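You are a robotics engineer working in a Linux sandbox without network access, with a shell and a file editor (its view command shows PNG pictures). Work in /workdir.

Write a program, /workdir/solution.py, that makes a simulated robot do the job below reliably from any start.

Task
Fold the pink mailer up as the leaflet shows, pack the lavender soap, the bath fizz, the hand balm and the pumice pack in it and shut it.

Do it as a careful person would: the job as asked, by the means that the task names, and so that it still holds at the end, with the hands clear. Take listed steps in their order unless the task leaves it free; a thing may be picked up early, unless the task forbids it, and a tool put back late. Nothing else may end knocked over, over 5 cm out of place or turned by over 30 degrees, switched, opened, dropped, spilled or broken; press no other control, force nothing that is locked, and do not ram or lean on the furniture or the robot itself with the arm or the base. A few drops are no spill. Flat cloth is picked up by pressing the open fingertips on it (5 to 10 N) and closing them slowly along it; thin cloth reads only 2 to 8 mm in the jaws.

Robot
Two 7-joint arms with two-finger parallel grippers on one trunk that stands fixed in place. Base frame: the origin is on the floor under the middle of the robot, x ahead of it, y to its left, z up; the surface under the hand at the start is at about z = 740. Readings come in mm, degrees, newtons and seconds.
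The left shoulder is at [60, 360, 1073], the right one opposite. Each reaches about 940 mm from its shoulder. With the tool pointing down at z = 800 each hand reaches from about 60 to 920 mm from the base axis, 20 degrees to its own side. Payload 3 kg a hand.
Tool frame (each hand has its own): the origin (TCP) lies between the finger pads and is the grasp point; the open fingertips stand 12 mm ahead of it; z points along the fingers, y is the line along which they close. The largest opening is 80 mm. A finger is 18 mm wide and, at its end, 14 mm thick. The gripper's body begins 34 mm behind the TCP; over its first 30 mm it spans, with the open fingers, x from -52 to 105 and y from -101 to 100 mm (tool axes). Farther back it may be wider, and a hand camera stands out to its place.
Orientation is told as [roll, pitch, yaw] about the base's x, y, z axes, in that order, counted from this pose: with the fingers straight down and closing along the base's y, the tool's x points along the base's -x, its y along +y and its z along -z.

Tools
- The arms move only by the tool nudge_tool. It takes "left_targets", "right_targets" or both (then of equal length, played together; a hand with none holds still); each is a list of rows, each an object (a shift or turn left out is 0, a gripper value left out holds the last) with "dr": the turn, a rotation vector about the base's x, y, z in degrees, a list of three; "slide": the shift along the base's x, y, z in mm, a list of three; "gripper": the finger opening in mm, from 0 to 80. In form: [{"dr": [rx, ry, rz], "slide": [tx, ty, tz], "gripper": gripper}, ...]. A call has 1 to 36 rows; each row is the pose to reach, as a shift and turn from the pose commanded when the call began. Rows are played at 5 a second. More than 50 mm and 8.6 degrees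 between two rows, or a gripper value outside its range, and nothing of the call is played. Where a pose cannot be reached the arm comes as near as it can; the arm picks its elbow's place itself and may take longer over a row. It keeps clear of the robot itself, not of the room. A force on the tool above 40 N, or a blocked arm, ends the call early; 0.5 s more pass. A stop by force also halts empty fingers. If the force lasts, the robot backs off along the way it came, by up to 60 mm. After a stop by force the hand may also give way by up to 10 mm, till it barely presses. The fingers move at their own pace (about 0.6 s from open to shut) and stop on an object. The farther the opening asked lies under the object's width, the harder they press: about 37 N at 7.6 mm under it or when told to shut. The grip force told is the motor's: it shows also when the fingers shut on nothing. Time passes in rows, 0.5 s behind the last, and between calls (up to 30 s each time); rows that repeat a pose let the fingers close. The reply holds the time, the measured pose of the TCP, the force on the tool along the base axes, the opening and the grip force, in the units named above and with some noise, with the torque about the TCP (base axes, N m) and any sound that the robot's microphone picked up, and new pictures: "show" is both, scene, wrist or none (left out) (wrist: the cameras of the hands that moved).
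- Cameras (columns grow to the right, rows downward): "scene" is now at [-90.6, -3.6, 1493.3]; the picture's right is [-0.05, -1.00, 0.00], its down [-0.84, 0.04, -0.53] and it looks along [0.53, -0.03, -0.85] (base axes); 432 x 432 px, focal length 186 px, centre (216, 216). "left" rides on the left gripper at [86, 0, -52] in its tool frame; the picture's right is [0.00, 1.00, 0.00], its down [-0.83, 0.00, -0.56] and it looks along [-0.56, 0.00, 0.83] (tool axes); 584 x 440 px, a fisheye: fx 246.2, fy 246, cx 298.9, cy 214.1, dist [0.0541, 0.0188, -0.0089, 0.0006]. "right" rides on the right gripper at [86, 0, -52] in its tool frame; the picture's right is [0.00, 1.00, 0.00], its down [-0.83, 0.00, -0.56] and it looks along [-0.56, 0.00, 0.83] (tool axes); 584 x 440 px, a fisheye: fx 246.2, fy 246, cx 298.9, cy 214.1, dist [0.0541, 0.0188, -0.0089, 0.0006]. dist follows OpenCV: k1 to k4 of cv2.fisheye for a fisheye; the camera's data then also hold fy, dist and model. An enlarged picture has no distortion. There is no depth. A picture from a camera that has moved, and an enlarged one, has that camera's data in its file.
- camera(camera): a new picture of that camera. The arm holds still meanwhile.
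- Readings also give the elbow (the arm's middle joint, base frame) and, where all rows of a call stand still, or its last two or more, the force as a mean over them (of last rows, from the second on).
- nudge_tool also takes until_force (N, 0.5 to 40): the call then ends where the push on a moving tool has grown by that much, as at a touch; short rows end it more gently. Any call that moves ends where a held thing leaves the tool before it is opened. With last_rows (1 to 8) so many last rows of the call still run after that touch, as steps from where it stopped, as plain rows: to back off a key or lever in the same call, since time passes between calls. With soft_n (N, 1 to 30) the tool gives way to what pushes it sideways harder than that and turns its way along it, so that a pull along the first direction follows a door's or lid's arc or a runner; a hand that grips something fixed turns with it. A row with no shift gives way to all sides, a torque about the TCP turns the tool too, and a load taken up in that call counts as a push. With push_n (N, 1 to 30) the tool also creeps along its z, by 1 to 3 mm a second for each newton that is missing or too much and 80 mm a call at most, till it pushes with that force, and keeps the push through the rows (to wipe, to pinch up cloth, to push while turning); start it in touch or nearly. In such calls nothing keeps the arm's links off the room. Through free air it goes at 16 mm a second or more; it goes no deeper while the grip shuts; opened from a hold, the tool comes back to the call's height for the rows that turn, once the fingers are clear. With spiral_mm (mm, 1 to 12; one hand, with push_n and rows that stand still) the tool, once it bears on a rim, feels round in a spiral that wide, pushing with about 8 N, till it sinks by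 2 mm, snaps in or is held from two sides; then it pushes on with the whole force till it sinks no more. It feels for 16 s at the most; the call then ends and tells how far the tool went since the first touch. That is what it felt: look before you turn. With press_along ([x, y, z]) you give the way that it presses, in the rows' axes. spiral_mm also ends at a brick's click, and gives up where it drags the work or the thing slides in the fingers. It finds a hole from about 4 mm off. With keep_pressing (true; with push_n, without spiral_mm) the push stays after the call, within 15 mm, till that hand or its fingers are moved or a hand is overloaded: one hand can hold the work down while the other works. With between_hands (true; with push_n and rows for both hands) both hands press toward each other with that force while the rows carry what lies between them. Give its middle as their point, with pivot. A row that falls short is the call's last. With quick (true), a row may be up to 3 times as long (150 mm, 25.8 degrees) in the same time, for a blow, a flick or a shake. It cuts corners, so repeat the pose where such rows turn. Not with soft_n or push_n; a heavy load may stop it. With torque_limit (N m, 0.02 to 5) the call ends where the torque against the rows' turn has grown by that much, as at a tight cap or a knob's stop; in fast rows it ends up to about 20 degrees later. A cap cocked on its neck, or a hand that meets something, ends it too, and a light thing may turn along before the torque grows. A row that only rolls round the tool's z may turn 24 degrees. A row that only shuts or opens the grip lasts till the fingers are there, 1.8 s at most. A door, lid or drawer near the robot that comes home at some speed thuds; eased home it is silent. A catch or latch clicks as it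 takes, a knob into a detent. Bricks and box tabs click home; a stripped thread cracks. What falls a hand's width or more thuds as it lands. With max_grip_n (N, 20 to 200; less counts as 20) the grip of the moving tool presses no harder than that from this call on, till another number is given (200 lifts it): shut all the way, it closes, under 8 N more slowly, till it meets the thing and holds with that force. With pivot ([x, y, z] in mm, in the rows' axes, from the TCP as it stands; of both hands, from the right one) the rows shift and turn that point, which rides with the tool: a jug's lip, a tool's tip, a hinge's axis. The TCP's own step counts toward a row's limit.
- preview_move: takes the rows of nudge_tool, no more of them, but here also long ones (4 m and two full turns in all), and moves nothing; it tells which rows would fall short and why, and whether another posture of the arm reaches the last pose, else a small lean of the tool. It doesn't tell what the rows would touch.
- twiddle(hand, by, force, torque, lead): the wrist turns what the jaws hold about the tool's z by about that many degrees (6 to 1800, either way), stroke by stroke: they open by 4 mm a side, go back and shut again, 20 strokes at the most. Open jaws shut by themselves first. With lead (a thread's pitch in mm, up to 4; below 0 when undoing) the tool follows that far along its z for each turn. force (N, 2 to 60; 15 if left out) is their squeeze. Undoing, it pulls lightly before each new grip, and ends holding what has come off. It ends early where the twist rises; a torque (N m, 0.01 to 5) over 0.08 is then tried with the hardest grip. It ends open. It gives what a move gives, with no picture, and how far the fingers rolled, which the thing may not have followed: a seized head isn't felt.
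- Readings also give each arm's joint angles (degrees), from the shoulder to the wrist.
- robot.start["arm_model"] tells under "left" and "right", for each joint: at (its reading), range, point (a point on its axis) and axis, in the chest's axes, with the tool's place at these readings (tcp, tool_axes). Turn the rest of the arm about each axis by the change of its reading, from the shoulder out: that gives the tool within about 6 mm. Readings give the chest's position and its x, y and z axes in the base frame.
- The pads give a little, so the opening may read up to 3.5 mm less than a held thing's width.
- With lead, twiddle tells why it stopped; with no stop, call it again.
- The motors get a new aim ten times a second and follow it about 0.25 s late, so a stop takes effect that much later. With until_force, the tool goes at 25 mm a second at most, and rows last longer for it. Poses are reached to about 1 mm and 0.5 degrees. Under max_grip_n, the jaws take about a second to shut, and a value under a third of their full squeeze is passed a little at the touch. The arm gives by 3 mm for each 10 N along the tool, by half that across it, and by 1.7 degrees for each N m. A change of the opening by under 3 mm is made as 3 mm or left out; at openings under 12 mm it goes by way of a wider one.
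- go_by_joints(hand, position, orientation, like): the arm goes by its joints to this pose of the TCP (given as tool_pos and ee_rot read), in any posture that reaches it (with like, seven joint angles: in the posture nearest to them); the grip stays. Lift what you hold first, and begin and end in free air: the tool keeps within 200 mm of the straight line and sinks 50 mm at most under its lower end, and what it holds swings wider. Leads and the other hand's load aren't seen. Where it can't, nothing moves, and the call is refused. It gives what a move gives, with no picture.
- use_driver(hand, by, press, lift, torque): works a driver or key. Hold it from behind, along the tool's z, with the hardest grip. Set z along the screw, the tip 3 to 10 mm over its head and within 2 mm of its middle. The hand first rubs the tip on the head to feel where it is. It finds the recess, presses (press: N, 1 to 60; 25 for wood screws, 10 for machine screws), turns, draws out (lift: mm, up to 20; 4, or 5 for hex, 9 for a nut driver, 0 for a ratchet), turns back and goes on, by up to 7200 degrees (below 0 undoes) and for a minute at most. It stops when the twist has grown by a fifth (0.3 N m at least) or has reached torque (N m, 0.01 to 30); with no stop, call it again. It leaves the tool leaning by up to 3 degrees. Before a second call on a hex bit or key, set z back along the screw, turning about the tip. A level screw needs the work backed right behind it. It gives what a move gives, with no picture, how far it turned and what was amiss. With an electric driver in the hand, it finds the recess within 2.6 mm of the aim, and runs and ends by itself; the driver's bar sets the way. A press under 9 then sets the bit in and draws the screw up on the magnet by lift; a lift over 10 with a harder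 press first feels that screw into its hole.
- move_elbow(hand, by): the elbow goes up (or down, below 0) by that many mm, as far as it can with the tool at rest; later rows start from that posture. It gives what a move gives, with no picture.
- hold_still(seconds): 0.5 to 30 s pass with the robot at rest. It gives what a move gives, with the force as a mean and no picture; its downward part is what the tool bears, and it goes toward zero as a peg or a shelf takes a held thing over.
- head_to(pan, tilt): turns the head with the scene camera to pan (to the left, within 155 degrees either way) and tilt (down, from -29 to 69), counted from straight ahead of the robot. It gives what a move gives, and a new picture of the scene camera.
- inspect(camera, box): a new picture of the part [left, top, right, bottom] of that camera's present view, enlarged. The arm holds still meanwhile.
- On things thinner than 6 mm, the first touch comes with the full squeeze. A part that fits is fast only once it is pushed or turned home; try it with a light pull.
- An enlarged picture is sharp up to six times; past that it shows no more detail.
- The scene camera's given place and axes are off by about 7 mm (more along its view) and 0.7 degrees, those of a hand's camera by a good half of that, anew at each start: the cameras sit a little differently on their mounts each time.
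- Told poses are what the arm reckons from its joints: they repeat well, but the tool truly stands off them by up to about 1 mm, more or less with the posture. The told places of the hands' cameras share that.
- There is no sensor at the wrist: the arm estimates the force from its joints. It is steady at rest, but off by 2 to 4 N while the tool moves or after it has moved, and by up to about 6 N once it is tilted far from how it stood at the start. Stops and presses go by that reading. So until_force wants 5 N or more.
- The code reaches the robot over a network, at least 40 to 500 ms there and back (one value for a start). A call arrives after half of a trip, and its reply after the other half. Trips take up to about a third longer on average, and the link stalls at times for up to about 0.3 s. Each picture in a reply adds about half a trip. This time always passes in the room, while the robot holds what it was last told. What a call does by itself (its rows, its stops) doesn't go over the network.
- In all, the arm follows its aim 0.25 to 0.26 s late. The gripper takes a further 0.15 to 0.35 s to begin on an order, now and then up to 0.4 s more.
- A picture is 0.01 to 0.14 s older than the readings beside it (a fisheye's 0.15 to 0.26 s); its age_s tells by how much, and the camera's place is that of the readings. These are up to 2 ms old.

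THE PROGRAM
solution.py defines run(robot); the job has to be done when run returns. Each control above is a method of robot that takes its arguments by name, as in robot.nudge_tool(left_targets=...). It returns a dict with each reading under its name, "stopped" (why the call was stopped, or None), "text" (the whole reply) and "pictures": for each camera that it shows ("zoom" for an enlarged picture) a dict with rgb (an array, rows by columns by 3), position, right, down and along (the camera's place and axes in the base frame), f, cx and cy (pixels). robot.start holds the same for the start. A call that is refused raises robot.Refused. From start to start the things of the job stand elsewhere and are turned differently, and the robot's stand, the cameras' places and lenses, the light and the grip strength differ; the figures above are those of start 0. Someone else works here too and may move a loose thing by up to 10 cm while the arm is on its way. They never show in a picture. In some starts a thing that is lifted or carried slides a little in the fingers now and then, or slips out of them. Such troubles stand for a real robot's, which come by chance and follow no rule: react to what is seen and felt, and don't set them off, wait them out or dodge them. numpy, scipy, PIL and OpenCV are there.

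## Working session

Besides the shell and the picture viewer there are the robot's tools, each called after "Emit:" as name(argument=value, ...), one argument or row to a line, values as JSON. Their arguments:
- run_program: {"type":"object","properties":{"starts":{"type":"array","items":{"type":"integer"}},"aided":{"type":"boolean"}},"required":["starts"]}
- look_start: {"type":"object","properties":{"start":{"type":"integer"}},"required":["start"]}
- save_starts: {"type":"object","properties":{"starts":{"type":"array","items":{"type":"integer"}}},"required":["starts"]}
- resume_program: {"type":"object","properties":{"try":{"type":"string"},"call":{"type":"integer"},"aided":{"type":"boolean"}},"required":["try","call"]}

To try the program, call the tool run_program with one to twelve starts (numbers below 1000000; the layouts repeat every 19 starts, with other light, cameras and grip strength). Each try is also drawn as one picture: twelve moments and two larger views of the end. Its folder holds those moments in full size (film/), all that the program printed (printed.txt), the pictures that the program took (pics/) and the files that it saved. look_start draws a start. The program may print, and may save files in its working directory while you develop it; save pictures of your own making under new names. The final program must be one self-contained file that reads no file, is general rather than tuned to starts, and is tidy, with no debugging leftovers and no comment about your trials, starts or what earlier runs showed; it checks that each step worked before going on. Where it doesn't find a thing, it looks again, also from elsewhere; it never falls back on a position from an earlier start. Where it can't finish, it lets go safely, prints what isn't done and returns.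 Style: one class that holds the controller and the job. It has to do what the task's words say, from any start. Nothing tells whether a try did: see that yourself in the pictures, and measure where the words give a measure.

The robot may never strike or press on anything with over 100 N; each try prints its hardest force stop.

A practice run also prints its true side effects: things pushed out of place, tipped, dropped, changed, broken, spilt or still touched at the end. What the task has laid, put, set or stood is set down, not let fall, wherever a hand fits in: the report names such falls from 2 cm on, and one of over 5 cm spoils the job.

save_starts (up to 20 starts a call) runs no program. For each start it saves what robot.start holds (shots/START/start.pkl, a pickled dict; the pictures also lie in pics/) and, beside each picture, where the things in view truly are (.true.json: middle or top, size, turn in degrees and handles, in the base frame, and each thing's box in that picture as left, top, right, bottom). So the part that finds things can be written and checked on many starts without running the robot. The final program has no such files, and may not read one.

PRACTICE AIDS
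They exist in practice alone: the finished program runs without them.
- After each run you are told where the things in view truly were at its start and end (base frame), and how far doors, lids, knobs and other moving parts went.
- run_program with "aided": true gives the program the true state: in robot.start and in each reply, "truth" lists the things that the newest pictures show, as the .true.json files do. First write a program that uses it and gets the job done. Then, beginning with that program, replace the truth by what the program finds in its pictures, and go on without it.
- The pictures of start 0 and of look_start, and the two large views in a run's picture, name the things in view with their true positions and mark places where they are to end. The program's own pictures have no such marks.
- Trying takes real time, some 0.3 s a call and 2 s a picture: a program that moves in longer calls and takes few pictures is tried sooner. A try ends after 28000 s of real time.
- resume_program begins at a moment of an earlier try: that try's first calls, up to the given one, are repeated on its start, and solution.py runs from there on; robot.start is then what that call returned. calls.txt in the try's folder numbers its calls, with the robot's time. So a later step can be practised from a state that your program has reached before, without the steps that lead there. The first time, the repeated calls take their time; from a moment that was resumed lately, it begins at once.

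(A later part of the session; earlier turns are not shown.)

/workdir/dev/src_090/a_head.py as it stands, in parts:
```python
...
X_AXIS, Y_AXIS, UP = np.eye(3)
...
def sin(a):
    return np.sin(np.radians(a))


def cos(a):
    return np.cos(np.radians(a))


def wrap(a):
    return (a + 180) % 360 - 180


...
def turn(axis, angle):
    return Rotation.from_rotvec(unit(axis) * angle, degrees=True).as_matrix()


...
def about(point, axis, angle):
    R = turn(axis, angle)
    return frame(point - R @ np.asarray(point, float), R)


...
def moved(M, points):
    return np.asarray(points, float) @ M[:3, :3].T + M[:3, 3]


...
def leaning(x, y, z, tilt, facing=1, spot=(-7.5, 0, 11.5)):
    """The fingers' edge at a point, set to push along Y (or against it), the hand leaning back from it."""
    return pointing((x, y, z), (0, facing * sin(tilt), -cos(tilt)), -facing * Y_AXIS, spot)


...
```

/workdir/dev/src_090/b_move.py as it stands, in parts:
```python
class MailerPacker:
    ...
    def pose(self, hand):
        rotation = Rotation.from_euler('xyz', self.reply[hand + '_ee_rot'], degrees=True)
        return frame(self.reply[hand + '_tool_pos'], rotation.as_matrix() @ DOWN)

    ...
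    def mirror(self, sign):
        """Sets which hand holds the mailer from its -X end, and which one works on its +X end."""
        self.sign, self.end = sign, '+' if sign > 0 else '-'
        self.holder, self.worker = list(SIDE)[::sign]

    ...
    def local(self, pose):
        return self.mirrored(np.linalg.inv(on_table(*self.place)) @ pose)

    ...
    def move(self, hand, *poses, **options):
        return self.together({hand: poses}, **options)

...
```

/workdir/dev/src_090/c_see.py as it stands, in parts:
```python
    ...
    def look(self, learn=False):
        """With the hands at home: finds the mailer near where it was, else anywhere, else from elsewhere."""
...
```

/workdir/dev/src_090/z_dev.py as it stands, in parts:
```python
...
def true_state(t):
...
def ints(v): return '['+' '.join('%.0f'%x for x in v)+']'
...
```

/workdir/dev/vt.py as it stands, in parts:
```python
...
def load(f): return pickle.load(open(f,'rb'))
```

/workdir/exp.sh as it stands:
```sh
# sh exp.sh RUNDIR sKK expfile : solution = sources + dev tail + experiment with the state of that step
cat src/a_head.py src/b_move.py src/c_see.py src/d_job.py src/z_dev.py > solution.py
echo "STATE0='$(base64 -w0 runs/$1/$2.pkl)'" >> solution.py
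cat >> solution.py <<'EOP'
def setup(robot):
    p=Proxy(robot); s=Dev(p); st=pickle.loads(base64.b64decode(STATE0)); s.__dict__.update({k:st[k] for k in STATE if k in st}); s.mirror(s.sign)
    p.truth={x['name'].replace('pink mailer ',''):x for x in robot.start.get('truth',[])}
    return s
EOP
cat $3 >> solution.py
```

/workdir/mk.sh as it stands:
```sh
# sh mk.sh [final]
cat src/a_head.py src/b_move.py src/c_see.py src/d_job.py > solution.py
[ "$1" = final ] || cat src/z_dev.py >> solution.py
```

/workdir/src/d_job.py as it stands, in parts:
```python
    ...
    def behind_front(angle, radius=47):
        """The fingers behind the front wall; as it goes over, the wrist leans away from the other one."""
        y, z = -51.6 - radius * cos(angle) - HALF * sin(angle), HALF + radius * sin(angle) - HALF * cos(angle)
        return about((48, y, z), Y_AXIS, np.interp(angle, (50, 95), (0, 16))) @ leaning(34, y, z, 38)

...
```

```bash
cd /workdir && grep -l "pin_front" runs/*/log.txt | wc -l; for f in $(grep -l "pin_front.*passed its limit" runs/08*/log.txt runs/07*/log.txt 2>/dev/null); do echo $f; grep -B6 -A2 "pin_front.*passed its limit" $f | cut -c1-230; done | head -150
```

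```text
95
runs/081_start63/log.txt
 89 t129 prise_base:950 L[-28 -34 110.5] F[1 -4 -3] w0.0 q[-57 48 75] box[1 24 43 -0] ba=54 fr=8 ou+=3 
 90 t132 prise_base:951 L[-29 -162 62.7] F[-1 -1 -4] w0.0 box[1 4 17 0] ba=19 fr=3 ou+=3 ou-=3 
 91 t136 get_under_front:973 L[34 -89 21.8] F[-1 -2 -2] w0.0 box[1 -0 18 0] ba=20 fr=3 ou-=3 ou+=3 
 92 t141 get_under_front:975 L[34 -79 40.1] F[-1 -3 -3] w0.0 box[1 1 23 0] ba=26 fr=3 ou-=3 ou+=3 
 93 t144 get_under_front:976 R[-11 2 59.8] F[0 2 1] w79.9 box[0 2 23 -0] fr=3 ba=25 
 94 t148 get_under_front:978 R[-9 1 9.5] F[-2 -4 21] w79.9 L[34 -90 25.4] F[-1 -2 -6] w0.0 box[1 -2 4 0] fr=41 ba=20 
 95 t151 pin_front:991 L[34 -52 47.8] F[-0 -4 -4] w0.0 q[-41 51 56] box[2 14 2 1] fr=81 ba=16 NOTE stopped in row 14 (right hand): the force on the tool passed its limit at 40 N (the readings are from after the stop); the commande
    q [-41 51 56 130 -2 27 -78] [13 42 31 126 27 2 -81]
!! FAILED raise the front and back walls RuntimeError('stopped in row 14 (right hand): the force on the tool passed its limit at 40 N (the readings are from after the stop); the commanded pose is now the measured one')
--
115 t183 get_under_front:972 R[-10 70 7.3] F[0 1 2] w79.9 box[-0 3 16 -0] ba=17 fr=44 TOUCH
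116 t184 get_under_front:972 R[-10 70 6.8] F[-3 2 19] w79.9 box[-0 2 16 -0] ba=17 fr=44 
117 t186 get_under_front:973 L[34 -88 21.7] F[-0 -3 -2] w0.0 box[-0 2 16 -0] ba=17 fr=44 ou+=3 
118 t190 get_under_front:975 L[34 -80 39.9] F[-0 -2 -1] w0.0 box[-0 4 20 -0] ba=22 fr=44 ou-=3 ou+=3 
119 t193 get_under_front:976 R[-10 2 60.1] F[-1 2 0] w79.9 box[-0 4 20 0] fr=44 ba=22 
120 t197 get_under_front:978 R[-10 3 7.0] F[-3 0 14] w79.6 L[34 -90 26.2] F[-1 -2 -2] w0.0 box[-0 -4 0 -0] fr=50 ba=14 
121 t200 pin_front:991 L[33 -70 43.9] F[-1 -2 -4] w0.0 q[15 28 5] box[0 9 2 1] fr=67 ba=16 NOTE stopped in row 9 (right hand): the force on the tool passed its limit at 40 N (the readings are from after the stop); the commanded po
    q [15 28 5 127 65 41 -125] [14 40 30 126 38 2 -92]
!! FAILED raise the front and back walls RuntimeError('stopped in row 9 (right hand): the force on the tool passed its limit at 40 N (the readings are from after the stop); the commanded pose is now the measured one')
runs/083_start77/log.txt
 81 t136 prise_base:951 L[-28 -33 110.1] F[1 -2 3] w0.0 box[1 25 43 -0] ba=55 fr=5 ou+=3 
 82 t139 prise_base:952 L[-28 -162 63.2] F[2 -0 0] w0.0 box[0 6 19 -0] ba=21 ou+=3 ou-=3 
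 83 t143 get_under_front:974 L[34 -89 22.6] F[1 -1 1] w0.0 box[1 1 19 0] ba=21 ou-=3 ou+=3 
 84 t147 get_under_front:976 L[33 -79 40.3] F[1 0 2] w0.0 box[1 2 23 0] ba=26 ou-=3 ou+=3 
 85 t150 get_under_front:977 R[-10 2 60.0] F[2 0 0] w80.1 box[-1 5 23 0] ba=25 
 86 t154 get_under_front:979 R[-9 3 8.4] F[2 -5 20] w79.8 L[34 -89 25.5] F[1 -2 -4] w0.0 box[-0 1 3 0] fr=41 ba=19 
 87 t158 pin_front:994 L[34 -55 47.6] F[1 -3 0] w0.0 q[-57 61 61] box[1 16 2 2] fr=76 ba=17 NOTE stopped in row 13 (right hand): the force on the tool passed its limit at 40 N (the readings are from after the stop); the commanded 
    q [-57 61 61 142 -37 22 -51] [21 38 31 128 59 1 -108]
!! FAILED raise the front and back walls RuntimeError('stopped in row 13 (right hand): the force on the tool passed its limit at 40 N (the readings are from after the stop); the commanded pose is now the measured one')
--
106 t194 get_under_front:973 R[-10 70 7.2] F[1 0 5] w80.1 box[-1 4 17 0] ba=18 fr=42 TOUCH
107 t195 get_under_front:973 R[-10 70 6.6] F[2 -0 24] w80.1 box[-1 4 16 0] ba=18 ou+=3 fr=42 ou-=3 
108 t197 get_under_front:974 L[34 -88 21.9] F[1 -1 2] w0.0 box[-1 4 16 0] ba=18 fr=42 ou-=3 ou+=3 
109 t201 get_under_front:976 L[34 -80 39.8] F[2 -0 3] w0.0 box[-1 5 20 0] ba=22 fr=42 ou-=3 ou+=4 
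110 t205 get_under_front:977 R[-10 2 59.3] F[1 1 0] w80.1 box[-1 5 20 0] fr=42 ba=22 
111 t209 get_under_front:979 R[-10 3 6.6] F[1 -1 15] w79.8 L[34 -89 26.4] F[1 -1 0] w0.0 box[-1 -2 0 0] fr=50 ba=14 
112 t212 pin_front:994 L[33 -58 47.6] F[1 -3 1] w0.0 q[33 23 -11] box[1 5 3 1] fr=84 ba=16 NOTE stopped in row 12 (right hand): the force on the tool passed its limit at 40 N (the readings are from after the stop); the commanded p
    q [33 23 -11 137 75 47 -127] [22 36 29 128 69 2 -116]
!! FAILED raise the front and back walls RuntimeError('stopped in row 12 (right hand): the force on the tool passed its limit at 40 N (the readings are from after the stop); the commanded pose is now the measured one')
runs/083_start84/log.txt
 88 t115 prise_base:951 R[-28 -34 110.4] F[-0 -2 0] w0.0 q[-62 56 73] box[-1 25 43 0] ba=54 fr=7 ou-=3 
 89 t117 prise_base:952 R[-28 -162 63.1] F[0 -0 -1] w0.0 box[-1 5 17 -0] ba=19 fr=4 ou-=3 ou+=3 
 90 t121 get_under_front:974 R[34 -88 22.5] F[1 -0 -1] w0.0 box[-1 0 19 -0] ba=21 fr=4 ou+=3 ou-=3 
 91 t125 get_under_front:976 R[34 -79 40.2] F[-0 -1 1] w0.0 box[-1 1 23 -0] ba=25 fr=4 ou+=3 ou-=3 
 92 t128 get_under_front:977 L[-11 2 60.1] F[1 2 2] w80.0 box[-1 3 23 -0] fr=4 ba=25 
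 93 t132 get_under_front:979 L[-10 1 9.4] F[1 -2 20] w79.8 R[34 -89 26.1] F[2 1 -2] w0.0 box[-1 -1 4 1] fr=41 ba=20 
 94 t135 pin_front:994 R[33 -53 47.1] F[1 -1 -0] w0.0 q[-51 59 60] box[0 18 1 2] fr=76 ba=17 NOTE stopped in row 14 (left hand): the force on the tool passed its limit at 40 N (the readings are from after the stop); the commanded 
    q [19 39 29 126 51 2 -101] [-51 59 60 136 -25 24 -60]
!! FAILED raise the front and back walls RuntimeError('stopped in row 14 (left hand): the force on the tool passed its limit at 40 N (the readings are from after the stop); the commanded pose is now the measured one')
--
113 t164 get_under_front:973 L[-11 70 7.4] F[-0 3 3] w80.0 box[-2 2 16 0] ba=17 fr=43 TOUCH
114 t165 get_under_front:973 L[-10 70 6.9] F[0 3 21] w80.0 box[-2 2 16 0] ba=17 fr=43 
115 t167 get_under_front:974 R[34 -88 22.8] F[1 1 -1] w0.0 box[-2 2 16 0] ba=17 fr=43 ou+=3 ou-=3 
116 t170 get_under_front:976 R[34 -80 40.2] F[1 1 0] w0.0 box[-2 3 20 0] ba=22 fr=43 ou+=3 ou-=3 
117 t174 get_under_front:977 L[-9 2 60.0] F[1 2 2] w80.0 box[-2 4 20 0] fr=43 ba=22 
118 t178 get_under_front:979 L[-9 3 6.9] F[-1 2 16] w80.0 R[34 -89 26.6] F[2 -1 -0] w0.0 box[-1 -3 0 0] fr=50 ba=14 
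119 t180 pin_front:994 R[33 -63 46.9] F[2 -1 -0] w0.0 q[22 26 -1] box[-1 3 3 1] fr=79 ba=16 NOTE stopped in row 11 (left hand): the force on the tool passed its limit at 40 N (the readings are from after the stop); the commanded p
    q [20 37 28 127 60 3 -109] [22 26 -1 131 68 44 -124]
!! FAILED raise the front and back walls RuntimeError('stopped in row 11 (left hand): the force on the tool passed its limit at 40 N (the readings are from after the stop); the commanded pose is now the measured one')
runs/083_start87/log.txt
 80 t114 prise_base:951 R[-28 -33 110.7] F[-2 -3 -0] w0.0 q[-61 54 76] box[-0 25 43 0] ba=56 fr=5 
 81 t116 prise_base:952 R[-28 -162 62.9] F[-1 -1 1] w0.0 box[-0 4 18 -0] ba=20 ou-=3 
 82 t120 get_under_front:974 R[34 -88 22.2] F[-2 -1 -0] w0.0 box[-0 -0 20 -0] ba=22 ou+=3 ou-=3 
 83 t124 get_under_front:976 R[34 -81 40.3] F[-3 -6 2] w0.0 box[-0 1 23 0] ba=26 ou+=3 ou-=3 
 84 t128 get_under_front:977 L[-10 3 59.9] F[1 -0 -2] w79.9 box[-1 5 23 1] ba=25 
 85 t131 get_under_front:979 L[-9 2 9.4] F[0 -5 15] w79.9 R[34 -89 26.3] F[-1 -2 -4] w0.0 box[0 1 3 1] fr=40 ba=20 
 86 t135 pin_front:994 R[34 -50 46.8] F[-1 -3 1] w0.0 q[-46 53 58] box[0 20 1 2] fr=76 ba=17 NOTE stopped in row 14 (left hand): the force on the tool passed its limit at 40 N (the readings are from after the stop); the commanded 
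    q [19 39 29 126 52 3 -102] [-46 53 58 137 -10 22 -71]
!! FAILED raise the front and back walls RuntimeError('stopped in row 14 (left hand): the force on the tool passed its limit at 40 N (the readings are from after the stop); the commanded pose is now the measured one')
--
105 t165 get_under_front:973 L[-10 70 7.6] F[0 0 0] w79.9 box[-2 2 17 0] ba=18 fr=44 TOUCH
106 t166 get_under_front:973 L[-10 70 7.1] F[-1 0 19] w79.9 box[-2 2 16 0] ba=18 fr=44 
107 t168 get_under_front:974 R[34 -87 21.9] F[-1 -0 1] w0.0 box[-2 2 16 0] ba=18 fr=44 
108 t171 get_under_front:976 R[34 -80 40.2] F[-2 1 -0] w0.0 box[-1 3 20 0] ba=22 fr=44 ou+=3 ou-=3 
109 t174 get_under_front:977 L[-10 2 59.6] F[1 -0 -1] w79.9 box[-1 3 20 0] fr=44 ba=22 
110 t178 get_under_front:979 L[-10 3 7.3] F[-1 -2 14] w79.9 R[34 -89 27.2] F[-1 -0 1] w0.0 box[-1 -3 0 0] fr=51 ba=14 
111 t183 pin_front:994 R[34 -24 36.7] F[-2 -2 2] w0.0 q[24 30 1] box[-1 3 0 1] fr=132 ba=15 NOTE stopped in row 20 (left hand): the force on the tool passed its limit at 40 N (the readings are from after the stop); the commanded p
    q [20 37 27 127 62 4 -111] [24 30 1 126 68 44 -120]
!! FAILED raise the front and back walls RuntimeError('stopped in row 20 (left hand): the force on the tool passed its limit at 40 N (the readings are from after the stop); the commanded pose is now the measured one')
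--
128 t208 get_under_front:969 L[-9 70 14.6] F[1 -0 -1] w79.9 box[-1 2 16 -0] ba=17 fr=71 
129 t210 get_under_front:973 L[-10 70 7.7] F[1 -0 1] w79.9 box[-1 2 16 -0] ba=17 fr=71 TOUCH
130 t211 get_under_front:973 L[-10 70 7.2] F[0 -0 20] w79.9 box[-1 2 16 -0] ba=17 fr=71 
131 t213 get_under_front:974 R[34 -89 22.1] F[-2 -2 0] w0.0 box[-1 2 16 -0] ba=17 fr=71 
132 t216 get_under_front:977 L[-10 2 60.0] F[0 0 -2] w79.9 box[-1 2 16 -0] fr=71 ba=17 
133 t220 get_under_front:979 L[-10 4 7.2] F[-2 0 13] w79.9 R[34 -89 26.5] F[-1 0 -0] w0.0 box[-2 -4 0 0] fr=71 ba=14 
134 t224 pin_front:994 R[34 -34 41.2] F[-1 -1 2] w0.0 q[14 32 11] box[-1 1 0 1] fr=121 ba=14 NOTE stopped in row 19 (left hand): the force on the tool passed its limit at 40 N (the readings are from after the stop); the commanded 
    q [18 37 29 127 69 2 -114] [14 32 11 123 57 43 -115]
!! FAILED raise the front and back walls RuntimeError('stopped in row 19 (left hand): the force on the tool passed its limit at 40 N (the readings are from after the stop); the commanded pose is now the measured one')
runs/076_start13/log.txt
 99 t131 prise_base:942 L[-28 -33 110.8] F[0 -3 -1] w0.0 box[3 23 44 0] ba=56 fr=5 
100 t134 prise_base:943 L[-28 -162 63.5] F[0 1 0] w0.0 box[3 3 19 -0] ba=21 
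101 t138 get_under_front:965 L[-28 -88 21.9] F[0 -0 -0] w0.0 box[3 -2 20 -0] ba=22 
102 t142 get_under_front:967 L[-28 -80 40.8] F[0 1 0] w0.0 box[3 0 24 -0] ba=27 
103 t145 get_under_front:968 R[-10 3 60.1] F[1 -0 -0] w80.1 box[2 1 24 -0] ba=26 
104 t149 get_under_front:970 R[-9 2 10.5] F[-2 -3 15] w80.1 L[-28 -89 26.1] F[1 -0 -4] w0.0 box[3 -0 5 0] fr=38 ba=21 
105 t152 pin_front:976 L[-28 -60 43.8] F[-0 -1 -0] w0.0 q[-36 46 53] box[4 16 2 -1] fr=67 ba=17 NOTE stopped in row 12 (right hand): the force on the tool passed its limit at 40 N (the readings are from after the stop); the comman
    q [-36 46 53 135 17 8 -100] [15 46 24 112 23 10 -78]
!! FAILED raise the front and back walls RuntimeError('stopped in row 12 (right hand): the force on the tool passed its limit at 40 N (the readings are from after the stop); the commanded pose is now the measured one')
runs/076_start17/log.txt
 88 t156 prise_base:942 R[-29 -33 110.5] F[2 -3 -3] w0.0 box[1 24 43 0] ba=55 fr=7 ou-=3 
 89 t158 prise_base:943 R[-28 -162 63.3] F[1 0 -2] w0.0 box[0 4 19 0] ba=21 fr=3 ou-=3 ou+=3 
 90 t163 get_under_front:965 R[-28 -88 23.0] F[2 1 -0] w0.0 box[0 -0 19 0] ba=21 fr=3 ou-=3 
 91 t168 get_under_front:967 R[-28 -80 40.9] F[2 0 -3] w0.0 box[0 1 23 -0] ba=26 fr=3 
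 92 t172 get_under_front:968 L[-10 4 59.9] F[-2 1 -1] w80.0 box[-1 2 23 -0] fr=3 ba=25 
 93 t176 get_under_front:970 L[-9 2 9.0] F[-4 -2 17] w79.8 R[-28 -89 26.1] F[3 -2 -7] w0.0 box[-0 -1 3 0] fr=42 ba=19 
 94 t179 pin_front:976 R[-28 -70 42.1] F[1 -1 -1] w0.0 q[1 21 24] box[2 11 3 1] fr=62 ba=17 NOTE stopped in row 9 (left hand): the force on the tool passed its limit at 40 N (the readings are from after the stop); the commanded po
    q [16 40 31 127 41 -1 -88] [1 21 24 144 88 26 -152]
!! FAILED raise the front and back walls RuntimeError('stopped in row 9 (left hand): the force on the tool passed its limit at 40 N (the readings are from after the stop); the commanded pose is now the measured one')
runs/078_start47/log.txt
106 t140 prise_base:943 L[-29 -33 111.4] F[2 -1 0] w0.0 box[1 25 43 0] ba=55 fr=8 ou+=3 
107 t143 prise_base:944 L[-28 -162 63.2] F[0 0 0] w0.0 box[1 4 18 0] ba=19 fr=4 ou+=3 ou-=3 
108 t147 get_under_front:966 L[34 -88 21.8] F[-1 1 1] w0.0 box[1 -0 19 0] ba=21 fr=4 ou-=3 ou+=3 
109 t151 get_under_front:968 L[34 -79 40.0] F[-1 2 1] w0.0 box[1 1 23 0] ba=26 fr=4 ou-=3 ou+=3 
110 t154 get_under_front:969 R[-11 2 59.4] F[1 1 2] w80.0 box[0 2 23 0] fr=4 ba=25 
111 t158 get_under_front:971 R[-9 2 6.8] F[-2 -3 20] w79.9 L[33 -89 25.7] F[1 -2 -3] w0.0 box[1 -0 1 1] fr=48 ba=15 
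112 t160 pin_front:983 L[33 -72 43.2] F[-2 -2 -0] w0.0 q[-56 62 60] box[2 12 2 1] fr=61 ba=16 NOTE stopped in row 9 (right hand): the force on the tool passed its limit at 40 N (the readings are from after the stop); the commanded
    q [-56 62 60 138 -44 21 -53] [20 39 29 126 52 2 -102]
!! FAILED raise the front and back walls RuntimeError('stopped in row 9 (right hand): the force on the tool passed its limit at 40 N (the readings are from after the stop); the commanded pose is now the measured one')
--
131 t192 get_under_front:965 R[-10 70 7.6] F[-0 1 -0] w80.0 box[-0 1 17 0] ba=18 fr=33 TOUCH
132 t192 get_under_front:965 R[-10 70 6.8] F[-2 2 19] w80.0 box[-0 1 16 0] ba=18 fr=33 
133 t194 get_under_front:966 L[34 -88 21.9] F[-0 0 1] w0.0 box[-0 1 16 0] ba=18 fr=33 
134 t198 get_under_front:968 L[34 -80 40.4] F[-0 2 0] w0.0 box[-0 2 20 0] ba=22 fr=34 ou-=3 ou+=3 
135 t202 get_under_front:969 R[-10 3 59.6] F[-1 1 1] w80.0 box[-0 3 20 0] fr=34 ba=22 
136 t206 get_under_front:971 R[-10 3 6.7] F[-2 -0 20] w80.0 L[34 -90 26.8] F[-3 0 -1] w0.0 box[-0 -5 0 1] fr=52 ba=14 
137 t208 pin_front:983 L[34 -76 42.5] F[-0 1 0] w0.0 q[22 24 -1] box[-1 8 3 1] fr=59 ba=16 NOTE stopped in row 8 (right hand): the force on the tool passed its limit at 40 N (the readings are from after the stop); the commanded po
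    q [22 24 -1 134 75 39 -133] [20 37 28 127 57 4 -108]
!! FAILED raise the front and back walls RuntimeError('stopped in row 8 (right hand): the force on the tool passed its limit at 40 N (the readings are from after the stop); the commanded pose is now the measured one')
runs/078_start52/log.txt
 79 t122 prise_base:943 R[-28 -34 110.8] F[-1 -3 2] w0.0 q[-58 43 76] box[-0 24 43 0] ba=54 fr=9 ou-=3 
 80 t124 prise_base:944 R[-28 -162 63.1] F[-1 1 -1] w0.0 box[-0 4 18 0] ba=20 fr=4 ou-=3 ou+=3 
 81 t128 get_under_front:966 R[33 -88 22.8] F[-1 -1 0] w0.0 box[-0 -0 19 0] ba=21 fr=4 ou+=3 ou-=3 
 82 t132 get_under_front:968 R[34 -79 40.5] F[1 0 1] w0.0 box[-0 1 23 0] ba=25 fr=5 ou+=3 ou-=3 
 83 t136 get_under_front:969 L[-10 3 59.5] F[-1 2 -1] w80.0 box[-2 4 22 0] fr=4 ba=24 
 84 t140 get_under_front:971 L[-9 3 6.7] F[-5 1 18] w80.0 R[33 -90 25.6] F[-1 -3 -0] w0.0 box[-1 0 0 1] fr=47 ba=14 
 85 t142 pin_front:983 R[34 -81 38.2] F[1 -1 -1] w0.0 q[-47 48 56] box[-0 9 3 2] fr=50 ba=16 NOTE stopped in row 6 (left hand): the force on the tool passed its limit at 40 N (the readings are from after the stop); the commanded p
    q [19 40 30 125 48 0 -96] [-47 48 56 140 -1 14 -91]
!! FAILED raise the front and back walls RuntimeError('stopped in row 6 (left hand): the force on the tool passed its limit at 40 N (the readings are from after the stop); the commanded pose is now the measured one')
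--
104 t177 get_under_front:965 L[-10 71 7.3] F[-2 2 2] w80.0 box[-2 2 16 0] ba=16 fr=26 TOUCH
105 t178 get_under_front:965 L[-10 70 6.8] F[-4 3 19] w80.0 box[-2 1 15 0] ba=16 fr=26 
106 t180 get_under_front:966 R[34 -88 22.1] F[1 -2 -1] w0.0 box[-2 1 15 0] ba=16 fr=26 
107 t184 get_under_front:968 R[34 -80 40.9] F[0 -0 0] w0.0 box[-2 3 20 0] ba=22 fr=27 ou+=3 ou-=3 
108 t188 get_under_front:969 L[-11 2 59.8] F[-2 2 -1] w80.0 box[-2 3 20 0] fr=27 ba=22 
109 t192 get_under_front:971 L[-10 2 6.9] F[-4 2 17] w80.0 R[34 -89 26.2] F[-1 -2 -3] w0.0 box[-1 -4 0 0] fr=51 ba=14 
110 t194 pin_front:983 R[34 -79 40.6] F[1 -2 -2] w0.0 q[19 26 -0] box[-1 8 3 2] fr=53 ba=16 NOTE stopped in row 7 (left hand): the force on the tool passed its limit at 40 N (the readings are from after the stop); the commanded po
    q [21 39 28 125 55 1 -101] [19 26 -0 132 71 40 -136]
!! FAILED raise the front and back walls RuntimeError('stopped in row 7 (left hand): the force on the tool passed its limit at 40 N (the readings are from after the stop); the commanded pose is now the measured one')
```

```bash
cd /workdir && cat > dev/e11.py <<'E'
def run(robot):
    s=setup(robot); s.mirror(-1); h=s.holder
    def show(tag):
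        r=s.reply; R=turn(UP,s.place[2]); tp,tf=true_state(s.robot.truth)
        print(tag,'H',np.round(moved(s.local(s.pose(h)),(0,0,12)),1),'F',ints(R.T@r[h+'_wrist_force']),'qH',r[h+'_joint angles'],'qW',ints(r[s.worker+'_joint angles']),'fr',tf.get('front'),'ba',tf.get('back'),ints(R.T[:2,:2]@(tp-s.place)[:2]))
    show('start')
    for a in range(45,140,8):
        try: s.move(s.worker,s.behind_front(a),step=5,retries=0)
        except RuntimeError as e: print(e)
        show(a)
E
sh exp.sh 090_start110 s03 dev/e11.py; python3 - <<'E'
import pickle,glob
f=sorted(glob.glob('/workdir/shots/*/start.pkl'))[0]; s=pickle.load(open(f,'rb'))
for j in s['arm_model']['right']['joints'] if 'joints' in s['arm_model']['right'] else s['arm_model']['right'].items(): print(j)
print(s['arm_model']['right'].keys())
E
ls dev/*.py | tr '\n' ' '
```

```text
('at', [7.61, -4.63, 5.15, 127.28, 0.47, 57.31, 12.4])
('range', [[-164.0, 164.0], [-99.0, 99.0], [-164.0, 164.0], [6.0, 174.0], [-164.0, 164.0], [-33.0, 179.0], [-209.0, 119.0]])
('point', [[60.0, -360.0, 0.0], [60.0, -360.0, 0.0], [34.7, -363.4, 315.0], [114.9, -345.2, 321.6], [473.8, -265.0, 183.8], [473.8, -265.0, 183.8], [559.8, -246.0, 76.8]])
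('axis', [[0.0, 0.0, 1.0], [-0.1325, 0.9912, 0.0], [-0.0801, -0.0107, 0.9967], [-0.2206, 0.9753, -0.0073], [0.8219, 0.1819, -0.5397], [-0.2163, 0.9763, -0.0004], [0.0004, -0.0003, -1.0]])
('slides', [False, False, False, False, False, False, False])
('tcp', [559.8, -246.0, -23.2])
('tool_axes', [[-1.0, -0.0016, -0.0004], [-0.0016, 1.0, -0.0003], [0.0004, -0.0003, -1.0]])
dict_keys(['at', 'range', 'point', 'axis', 'slides', 'tcp', 'tool_axes'])
dev/arm.py dev/col.py dev/e1.py dev/e10.py dev/e11.py dev/e2.py dev/e3.py dev/e4.py dev/e5.py dev/e6.py dev/e7.py dev/e8.py dev/e9.py dev/final.py dev/ik10.py dev/ik11.py dev/ik2.py dev/ik3.py dev/ik4.py dev/ik5.py dev/ik6.py dev/ik7.py dev/ik8.py dev/ik9.py dev/iksim.py dev/job.py dev/job_053.py dev/lib0.py dev/mock.py dev/off.py dev/p0.py dev/p110.py dev/p2.py dev/p3.py dev/r.py dev/r_053.py dev/refit.py dev/sheet.py dev/solution_084.py dev/solution_090.py dev/t1.py dev/t1b.py dev/t2.py dev/t3.py dev/t4.py dev/t5.py dev/t6.py dev/t7.py dev/tail.py dev/top.py dev/v1.py dev/v2.py dev/v3.py dev/vt.py 
```

Emit:
resume_program(
  try="090_start110",
  call=119,
  aided=true,
)

```text
start 110: the program ran to its end; ended at 215 s after 12 calls; force stops 1, the hardest at 40 N; side effects: gift box front is still touched; picture: runs/093_start110/film.png
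truly, at the start (base frame, mm): pink mailer middle [414.0, 93.0, 741.0], turned 154.0 degrees; lavender soap middle [679.0, 302.0, 749.0], turned 72.0 degrees; pink mailer inside top [412.0, 90.0, 743.0], turned 154.0 degrees; bath fizz middle [484.0, 263.0, 749.0], turned 141.0 degrees; hand balm middle [589.0, -96.0, 749.0], turned 44.0 degrees; pumice pack middle [569.0, -265.0, 749.0], turned 128.0 degrees; pink mailer left lid wing middle [441.0, -98.0, 741.0], turned to 0.0 degrees (shut 90.0, open 0.0); pink mailer left back ear middle [485.0, -29.0, 741.0], turned to 0.0 degrees (shut 90.0, open 0.0); pink mailer left inner wall middle [586.0, 9.0, 741.0], turned to -0.0 degrees (shut 90.0, open 0.0); pink mailer left wall top middle [558.0, 23.0, 741.0], turned to -0.0 degrees (shut 90.0, open 0.0); pink mailer left outer wall middle [529.0, 37.0, 741.0], turned to -0.0 degrees (shut 90.0, open 0.0); pink mailer lid middle [344.0, -50.0, 741.0], turned to -0.0 degrees (shut 90.0, open 0.0); pink mailer tuck flap middle [311.0, -118.0, 741.0], turned to -0.0 degrees (shut 90.0, open 0.0); pink mailer back wall middle [379.0, 21.0, 741.0], turned to -0.0 degrees (shut 90.0, open 0.0); pink mailer front wall middle [449.0, 165.0, 741.0], turned to 0.0 degrees (shut 90.0, open 0.0); pink mailer right front ear middle [343.0, 216.0, 741.0], turned to -0.0 degrees (shut 90.0, open 0.0)
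truly, at the end (base frame, mm): pink mailer middle [448.0, -1.0, 741.0], turned 173.0 degrees; lavender soap middle [612.0, 470.0, 749.0], turned -180.0 degrees; pink mailer inside top [448.0, -5.0, 743.0], turned 173.0 degrees; bath fizz middle [518.0, 470.0, 749.0], turned -180.0 degrees; hand balm middle [615.0, -469.0, 749.0], turned 0.0 degrees; pumice pack middle [520.0, -469.0, 749.0], turned 180.0 degrees; pink mailer front wall middle [455.0, 57.0, 769.0], turned to 76.1 degrees (shut 90.0, open 0.0); pink mailer left front ear middle [572.0, 43.0, 768.0], turned to -0.2 degrees (shut 90.0, open 0.0); pink mailer right front ear middle [339.0, 71.0, 768.0], turned to -0.3 degrees (shut 90.0, open 0.0); pink mailer back wall middle [439.0, -80.0, 750.0], turned to 17.3 degrees (shut 90.0, open 0.0); pink mailer right outer wall middle [322.0, 14.0, 742.0], turned to 0.0 degrees (shut 90.0, open 0.0); pink mailer left outer wall middle [575.0, -16.0, 742.0], turned to 0.0 degrees (shut 90.0, open 0.0); pink mailer left wall top middle [607.0, -20.0, 742.0], turned to -0.0 degrees (shut 90.0, open 0.0); pink mailer right wall top middle [290.0, 18.0, 742.0], turned to -0.0 degrees (shut 90.0, open 0.0); pink mailer right back ear middle [323.0, -64.0, 750.0], turned to 0.1 degrees (shut 90.0, open 0.0); pink mailer left inner wall middle [638.0, -23.0, 742.0], turned to -0.0 degrees (shut 90.0, open 0.0)
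truly, parts that move: pink mailer left lid wing turns from 90 (shut) to 0 (open) degrees: 0 at the start, 0 to 0 on the way, 0 at the end; pink mailer left back ear turns from 90 (shut) to 0 (open) degrees: 0 at the start, 0 to 0 on the way, 0 at the end; pink mailer left inner wall turns from 90 (shut) to 0 (open) degrees: -0 at the start, -0 to -0 on the way, -0 at the end; pink mailer left wall top turns from 90 (shut) to 0 (open) degrees: -0 at the start, -0 to -0 on the way, -0 at the end; pink mailer left outer wall turns from 90 (shut) to 0 (open) degrees: -0 at the start, -0 to 0.9 on the way, 0 at the end; pink mailer lid turns from 90 (shut) to 0 (open) degrees: -0 at the start, -0 to 0.3 on the way, 0.2 at the end; pink mailer tuck flap turns from 90 (shut) to 0 (open) degrees: -0 at the start, -0 to -0 on the way, -0 at the end; pink mailer back wall turns from 90 (shut) to 0 (open) degrees: -0 at the start, -0 to 17.3 on the way, 17.3 at the end
start H [-9.8 -0.4  7.2] F [2 -1 15] qH [20.8, 37.5, 27.9, 126.8, 62.5, 2.5, -110.0] qW [21 26 -0 135 84 36 -148] fr 50.6 ba 14.6 [2 -6]
45 H [-9.8 -0.4  7.2] F [2 -1 15] qH [20.7, 37.5, 27.9, 126.8, 62.5, 2.5, -110.1] qW [22 26 -0 135 84 35 -148] fr 52.2 ba 14.6 [2 -6]
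53 H [-9.7 -0.2  7.2] F [2 -1 15] qH [20.7, 37.5, 27.9, 126.8, 62.6, 2.5, -110.0] qW [22 25 -0 135 82 36 -145] fr 60.6 ba 14.7 [1 -6]
61 H [-9.7 -0.1  7.2] F [2 -1 15] qH [20.7, 37.5, 27.9, 126.8, 62.6, 2.5, -110.0] qW [22 25 -0 134 78 37 -140] fr 68.8 ba 14.7 [1 -6]
69 H [-9.6 -0.1  7.2] F [2 -1 15] qH [20.7, 37.5, 27.9, 126.8, 62.6, 2.5, -110.0] qW [23 25 -1 134 75 39 -134] fr 76.8 ba 14.7 [1 -6]
77 H [-9.6  0.   7.2] F [2 -1 15] qH [20.7, 37.5, 27.9, 126.8, 62.6, 2.4, -110.0] qW [23 25 -1 132 72 41 -130] fr 84.1 ba 14.7 [1 -6]
85 H [-9.6  0.1  7.2] F [2 -1 14] qH [20.7, 37.5, 27.9, 126.8, 62.6, 2.4, -110.0] qW [24 26 -2 131 69 43 -125] fr 92.3 ba 14.7 [1 -6]
93 H [-9.6  0.1  7.2] F [2 -0 15] qH [20.7, 37.5, 27.9, 126.8, 62.7, 2.4, -110.0] qW [24 26 -2 130 66 45 -121] fr 99.1 ba 14.7 [1 -6]
101 H [-9.6  0.9  7. ] F [2 0 14] qH [20.8, 37.4, 27.8, 126.9, 62.6, 2.5, -109.9] qW [24 27 -2 129 66 46 -120] fr 106.1 ba 14.9 [1 -5]
stopped in row 2 (right hand): the force on the tool passed its limit at 40 N (the readings are from after the stop); the commanded pose is now the measured one
109 H [-9.2  1.2  7.3] F [1 1 1] qH [21.2, 37.2, 27.4, 127.0, 62.3, 2.6, -109.3] qW [24 27 -1 129 67 46 -120] fr 81.0 ba 16.5 [4 22]
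117 H [-9.3  0.9  7.5] F [1 1 1] qH [21.1, 37.2, 27.5, 127.0, 62.3, 2.6, -109.4] qW [24 28 -0 128 67 45 -120] fr 71.5 ba 17.2 [6 37]
125 H [-9.2  1.3  7.3] F [0 2 -1] qH [21.0, 37.2, 27.5, 127.0, 62.4, 2.5, -109.4] qW [25 29 -0 128 68 45 -120] fr 71.4 ba 17.3 [7 41]
133 H [-9.2  1.4  7.3] F [1 3 -1] qH [21.0, 37.2, 27.5, 127.0, 62.5, 2.5, -109.4] qW [25 30 0 127 68 44 -120] fr 76.1 ba 17.3 [7 41]
```

```bash
cd /workdir && cat > dev/e12.py <<'E'
def run(robot):
    s=setup(robot); s.mirror(-1); h,w=s.holder,s.worker
    def truth():
        tp,tf=true_state(s.robot.truth); s.place=tp; return tf
    def press(y,z,yaw,lean): return about((-10,y,0),UP,yaw)@leaning(-10,y,z,lean,-1,(0,0,12))
    truth()
    for y,yaw,lean in VARIANTS:
        res=[]; fresh=True; z=1.7-9*(sin(26)-sin(lean))
        for k in range(7):
            try:
                if fresh:
                    s.move(w,s.behind_front(45,50),step=8,retries=0); truth()
                    s.move(h,press(y,z+9,yaw,lean),step=5,retries=0); truth(); s.move(h,press(y,z+8,yaw,lean),press(y,z,yaw,lean),step=3,retries=0); fresh=False
                tf=truth(); f=s.reply[h+'_wrist_force'][2]
                s.move(w,*map(s.behind_front,(45,55,65,75,85,95,105,115,125)),step=5,retries=0)
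                s.move(w,*map(s.behind_front,(115,95,75,55,45)),step=8,retries=0)
                res.append('ok(%.0f,ba%.0f)'%(f,tf['back']))
            except RuntimeError as e:
                res.append('STOP '+str(e)[11:60]); fresh=True; truth()
        print(y,yaw,lean,res,ints(s.place),ints(s.reply[h+'_joint angles']))
VARIANTS=[(10,0,26),(10,0,18),(10,6,26)]
E
sh exp.sh 090_start110 s03 dev/e12.py
```

```text
(no output)
```

Emit:
resume_program(
  try="090_start110",
  call=119,
  aided=true,
)

```text
start 110: the program ran to its end; ended at 364 s after 51 calls; force stops 1, the hardest at 40 N; side effects: gift box is still touched; gift box lid is still touched; picture: runs/094_start110/film.png
truly, at the start (base frame, mm): pink mailer middle [414.0, 93.0, 741.0], turned 154.0 degrees; lavender soap middle [679.0, 302.0, 749.0], turned 72.0 degrees; pink mailer inside top [412.0, 90.0, 743.0], turned 154.0 degrees; bath fizz middle [484.0, 263.0, 749.0], turned 141.0 degrees; hand balm middle [589.0, -96.0, 749.0], turned 44.0 degrees; pumice pack middle [569.0, -265.0, 749.0], turned 128.0 degrees; pink mailer left lid wing middle [441.0, -98.0, 741.0], turned to 0.0 degrees (shut 90.0, open 0.0); pink mailer left back ear middle [485.0, -29.0, 741.0], turned to 0.0 degrees (shut 90.0, open 0.0); pink mailer left inner wall middle [586.0, 9.0, 741.0], turned to -0.0 degrees (shut 90.0, open 0.0); pink mailer left wall top middle [558.0, 23.0, 741.0], turned to -0.0 degrees (shut 90.0, open 0.0); pink mailer left outer wall middle [529.0, 37.0, 741.0], turned to -0.0 degrees (shut 90.0, open 0.0); pink mailer lid middle [344.0, -50.0, 741.0], turned to -0.0 degrees (shut 90.0, open 0.0); pink mailer tuck flap middle [311.0, -118.0,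 741.0], turned to -0.0 degrees (shut 90.0, open 0.0); pink mailer back wall middle [379.0, 21.0, 741.0], turned to -0.0 degrees (shut 90.0, open 0.0); pink mailer front wall middle [449.0, 165.0, 741.0], turned to 0.0 degrees (shut 90.0, open 0.0); pink mailer right front ear middle [343.0, 216.0, 741.0], turned to -0.0 degrees (shut 90.0, open 0.0)
truly, at the end (base frame, mm): pink mailer middle [451.0, 31.0, 741.0], turned 178.0 degrees; lavender soap middle [612.0, 470.0, 749.0], turned -180.0 degrees; pink mailer inside top [451.0, 27.0, 743.0], turned 178.0 degrees; bath fizz middle [518.0, 470.0, 749.0], turned -180.0 degrees; hand balm middle [615.0, -469.0, 749.0], turned 0.0 degrees; pumice pack middle [520.0, -469.0, 749.0], turned 180.0 degrees; pink mailer front wall middle [453.0, 90.0, 769.0], turned to 73.7 degrees (shut 90.0, open 0.0); pink mailer back wall middle [449.0, -49.0, 748.0], turned to 13.1 degrees (shut 90.0, open 0.0); pink mailer left front ear middle [570.0, 86.0, 768.0], turned to -0.1 degrees (shut 90.0, open 0.0); pink mailer right outer wall middle [324.0, 34.0, 742.0], turned to 0.5 degrees (shut 90.0, open 0.0); pink mailer right back ear middle [332.0, -44.0, 748.0], turned to 0.1 degrees (shut 90.0, open 0.0); pink mailer right front ear middle [336.0, 93.0, 768.0], turned to -0.3 degrees (shut 90.0, open 0.0); pink mailer left outer wall middle [579.0, 27.0, 742.0], turned to 0.5 degrees (shut 90.0, open 0.0); pink mailer lid middle [447.0, -126.0, 766.0], turned to -0.0 degrees (shut 90.0, open 0.0); pink mailer left back ear middle [567.0, -51.0, 748.0], turned to 0.0 degrees (shut 90.0, open 0.0); pink mailer right wall top middle [292.0, 35.0, 742.0], turned to -0.0 degrees (shut 90.0, open 0.0)
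truly, parts that move: pink mailer left lid wing turns from 90 (shut) to 0 (open) degrees: 0 at the start, 0 to 0 on the way, 0 at the end; pink mailer left back ear turns from 90 (shut) to 0 (open) degrees: 0 at the start, 0 to 0 on the way, 0 at the end; pink mailer left inner wall turns from 90 (shut) to 0 (open) degrees: -0 at the start, -0 to -0 on the way, -0 at the end; pink mailer left wall top turns from 90 (shut) to 0 (open) degrees: -0 at the start, -0 to -0 on the way, -0 at the end; pink mailer left outer wall turns from 90 (shut) to 0 (open) degrees: -0 at the start, -0 to 0.9 on the way, 0.5 at the end; pink mailer lid turns from 90 (shut) to 0 (open) degrees: -0 at the start, -0 to 0.3 on the way, -0 at the end; pink mailer tuck flap turns from 90 (shut) to 0 (open) degrees: -0 at the start, -0 to -0 on the way, -0 at the end; pink mailer back wall turns from 90 (shut) to 0 (open) degrees: -0 at the start, -0 to 16.7 on the way, 13.1 at the end
10 0 26 ['ok(26,ba13)', 'ok(26,ba13)', 'ok(25,ba13)', 'ok(27,ba13)', 'ok(26,ba13)', 'ok(27,ba13)', 'ok(27,ba13)'] [452 39 179] [17 38 31 128 64 1 -113]
10 0 18 ['ok(24,ba16)', 'ok(25,ba16)', 'ok(24,ba16)', 'ok(25,ba16)', 'ok(24,ba16)', 'ok(24,ba16)', 'ok(24,ba16)'] [452 32 179] [36 33 12 129 52 7 -94]
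10 6 26 ['STOP row 3 (right hand): the force on the tool passed ', 'ok(17,ba13)', 'ok(17,ba13)', 'ok(17,ba13)', 'ok(16,ba13)', 'ok(17,ba13)', 'ok(17,ba13)'] [451 31 178] [10 40 39 129 70 -6 -115]
```

```bash
cd /workdir && sh mk.sh && cat dev/refit.py; ls runs/083_start77; time python3 dev/p110.py; ls runs/081*/f*.pkl runs/083*/f*.pkl | wc -l; nproc
```

```text
"""Offline replay of saved fits with the current src."""
import pickle,glob,sys,os,tempfile,numpy as np,cv2
G={}; cwd=os.getcwd(); os.chdir(tempfile.mkdtemp())
exec(compile(''.join(open('/workdir/src/'+f).read() for f in ('a_head.py','b_move.py','c_see.py','d_job.py','z_dev.py')),'s','exec'),G); os.chdir(cwd); globals().update({k:v for k,v in G.items() if k[0]!='_'})
def load(f):
    d=pickle.load(open(f,'rb')); v=MailerPacker.__new__(MailerPacker); v.__dict__.update(d['prior']); v.mirror(v.sign)
    v.folds={**dict.fromkeys(NAMES,0),**v.folds}
    pics=[(c,dict(p,rgb=cv2.imdecode(p['rgb'],1))) for c,p in d['pics']][-3:]
    v.zoom=lambda *a: v.view('scene',pics[0][1]); v.snap=lambda h: v.view(h,dict(pics[1:])[h])
    return v,d
def draw(v,scale=1.2):
    ims=[]
    for w in v.views:
        im=cv2.resize(w['rgb'],None,fx=scale,fy=scale,interpolation=cv2.INTER_CUBIC); e=v.edges(w,unfold(v.place,v.folds)); st=v.steps(w,e,1).max(1)
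        for p,s in zip(e['pixels'],st): cv2.circle(im,tuple(((p+.5)*scale*16-8).astype(int)),16,(0,255,0) if s>.35 else (255,0,0),-1,cv2.LINE_AA,4)
        ims.append(cv2.copyMakeBorder(im,0,int(440*scale)-im.shape[0],0,0,0))
    return np.hstack(ims)[...,::-1]
calls.txt
f01_take_stock.pkl
f02_take_stock.pkl
f03_clear_table.pkl
f04_lay_out.pkl
f05_lay_out.pkl
f06_get_under_front.pkl
f07_insist.pkl
f08_get_under_front.pkl
f09_insist.pkl
f10_get_under_front.pkl
f11_raise_walls.pkl
f12_turn_round.pkl
f13_check_ear.pkl
f14_check_ear.pkl
f15_steady_lid.pkl
f16_steady_lid.pkl
f17_check_side.pkl
f18_steady_front.pkl
f19_check_ear.pkl
f20_check_ear.pkl
f21_check_side.pkl
f22_pack.pkl
f23_pack.pkl
f24_pack.pkl
f25_pack.pkl
f26_fold_flaps.pkl
f27_shut.pkl
film.png
log.txt
printed.txt
s00.pkl
s01.pkl
s02.pkl
s03.pkl
s04.pkl
s05.pkl
s06.pkl
s07.pkl
s08.pkl
s09.pkl
s10.pkl
s11.pkl
s12.pkl
s13.pkl
s14.pkl
s15.pkl
s16.pkl
solution.py
5 True 0.87 [413 93 154] {}
11 True 0.81 [415 94 154] {}
68 True 0.87 [415 94 154] {}
73 True 0.67 [415 94 154] {}
88 True 0.90 [453 68 179] {}
94 True 0.85 [453 67 179] {}
129 True 0.92 [456 46 179] {'base': 17, 'front': 42, 'back': 17}
135 True 0.79 [456 46 179] {'base': 17, 'front': 42, 'back': 17}
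[456 40 179]
163 False 0.46 [456 40 179] {'front': 45, 'back': 50}
hunt [360 -120 -44]
168 False 0.10 [360 -120 -44] {'front': 45, 'back': 50}
591
2
real	0m13.741s
user	0m17.196s
sys	0m0.283s
```

```bash
cd /workdir && cat > dev/t8.py <<'E'
exec(open('/workdir/dev/refit.py').read())
import collections,time
rng=np.random.default_rng(int(sys.argv[1])); res=collections.defaultdict(list)
files=sorted(glob.glob('/workdir/runs/08[13]*/f*.pkl')); by=collections.defaultdict(list)
for f in files:
    w=os.path.basename(f)[4:-4]
    if w in('insist','raise_walls','check_side','pack','fold_flaps','shut','lay_out'): by[w].append(f)
for w,fs in by.items():
    for f in rng.permutation(fs)[:int(sys.argv[2])]:
        v,d=load(f)
        if d['args'][0]!=28: continue
        tp,tf=true_state(d['truth'])
        if tp is None: continue
        a=rng.uniform(0,360); r=rng.uniform(45,100); v.place=tp+[r*cos(a),r*sin(a),rng.uniform(-15,15)]
        z,sn=v.zoom,v.snap; v.snap=lambda c: z() if c=='scene' else sn(c); n=[0]
        def stand(l):
            n[0]+=1
            if n[0]>int(sys.argv[3]): raise RuntimeError('x')
        v.stand=stand; v.home=lambda: None; t=time.process_time()
        try: v.look(d['args'][2]); e=v.place-tp; e[2]=wrap(e[2]); out='ok' if (np.abs(e)<(6,6,3)).all() else 'WRONG'+ints(e)
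        except RuntimeError: e=v.place-tp; e[2]=wrap(e[2]); out='lost'+ints(e)
        res[w].append(out+'(%d,%.0fs)'%(n[0],time.process_time()-t))
    print(w,*res[w],flush=True)
E
export OMP_NUM_THREADS=1; time python3 dev/t8.py 1 8 1
```

```text
lay_out ok(1,1s) ok(1,1s) ok(1,1s) ok(0,0s) ok(1,1s)
raise_walls ok(1,7s) ok(1,7s) ok(1,6s) ok(0,1s) ok(1,6s) ok(1,6s) lost[-161 -30 -74](2,12s) lost[126 -50 -11](2,12s)
check_side ok(1,4s) ok(1,4s) ok(1,3s) ok(1,3s) ok(1,6s) ok(1,5s) ok(1,3s) ok(1,3s)
pack ok(1,1s) ok(0,0s) ok(1,1s) ok(1,1s) ok(1,1s) ok(1,1s) ok(1,1s) ok(1,2s)
fold_flaps ok(1,3s) ok(1,3s) ok(1,3s) ok(1,3s) ok(1,3s) ok(1,3s) ok(1,3s) ok(1,3s)
shut ok(1,2s) ok(1,2s) ok(1,2s) ok(1,1s) ok(1,1s) ok(1,1s) ok(1,1s) ok(1,1s)
insist ok(1,1s) ok(1,1s) lost[-107 109 -133](2,10s) ok(1,2s) lost[-68 39 -2](2,8s) lost[-94 -115 139](2,8s) ok(1,1s) ok(1,1s)
real	2m51.907s
user	2m51.220s
sys	0m0.793s
```

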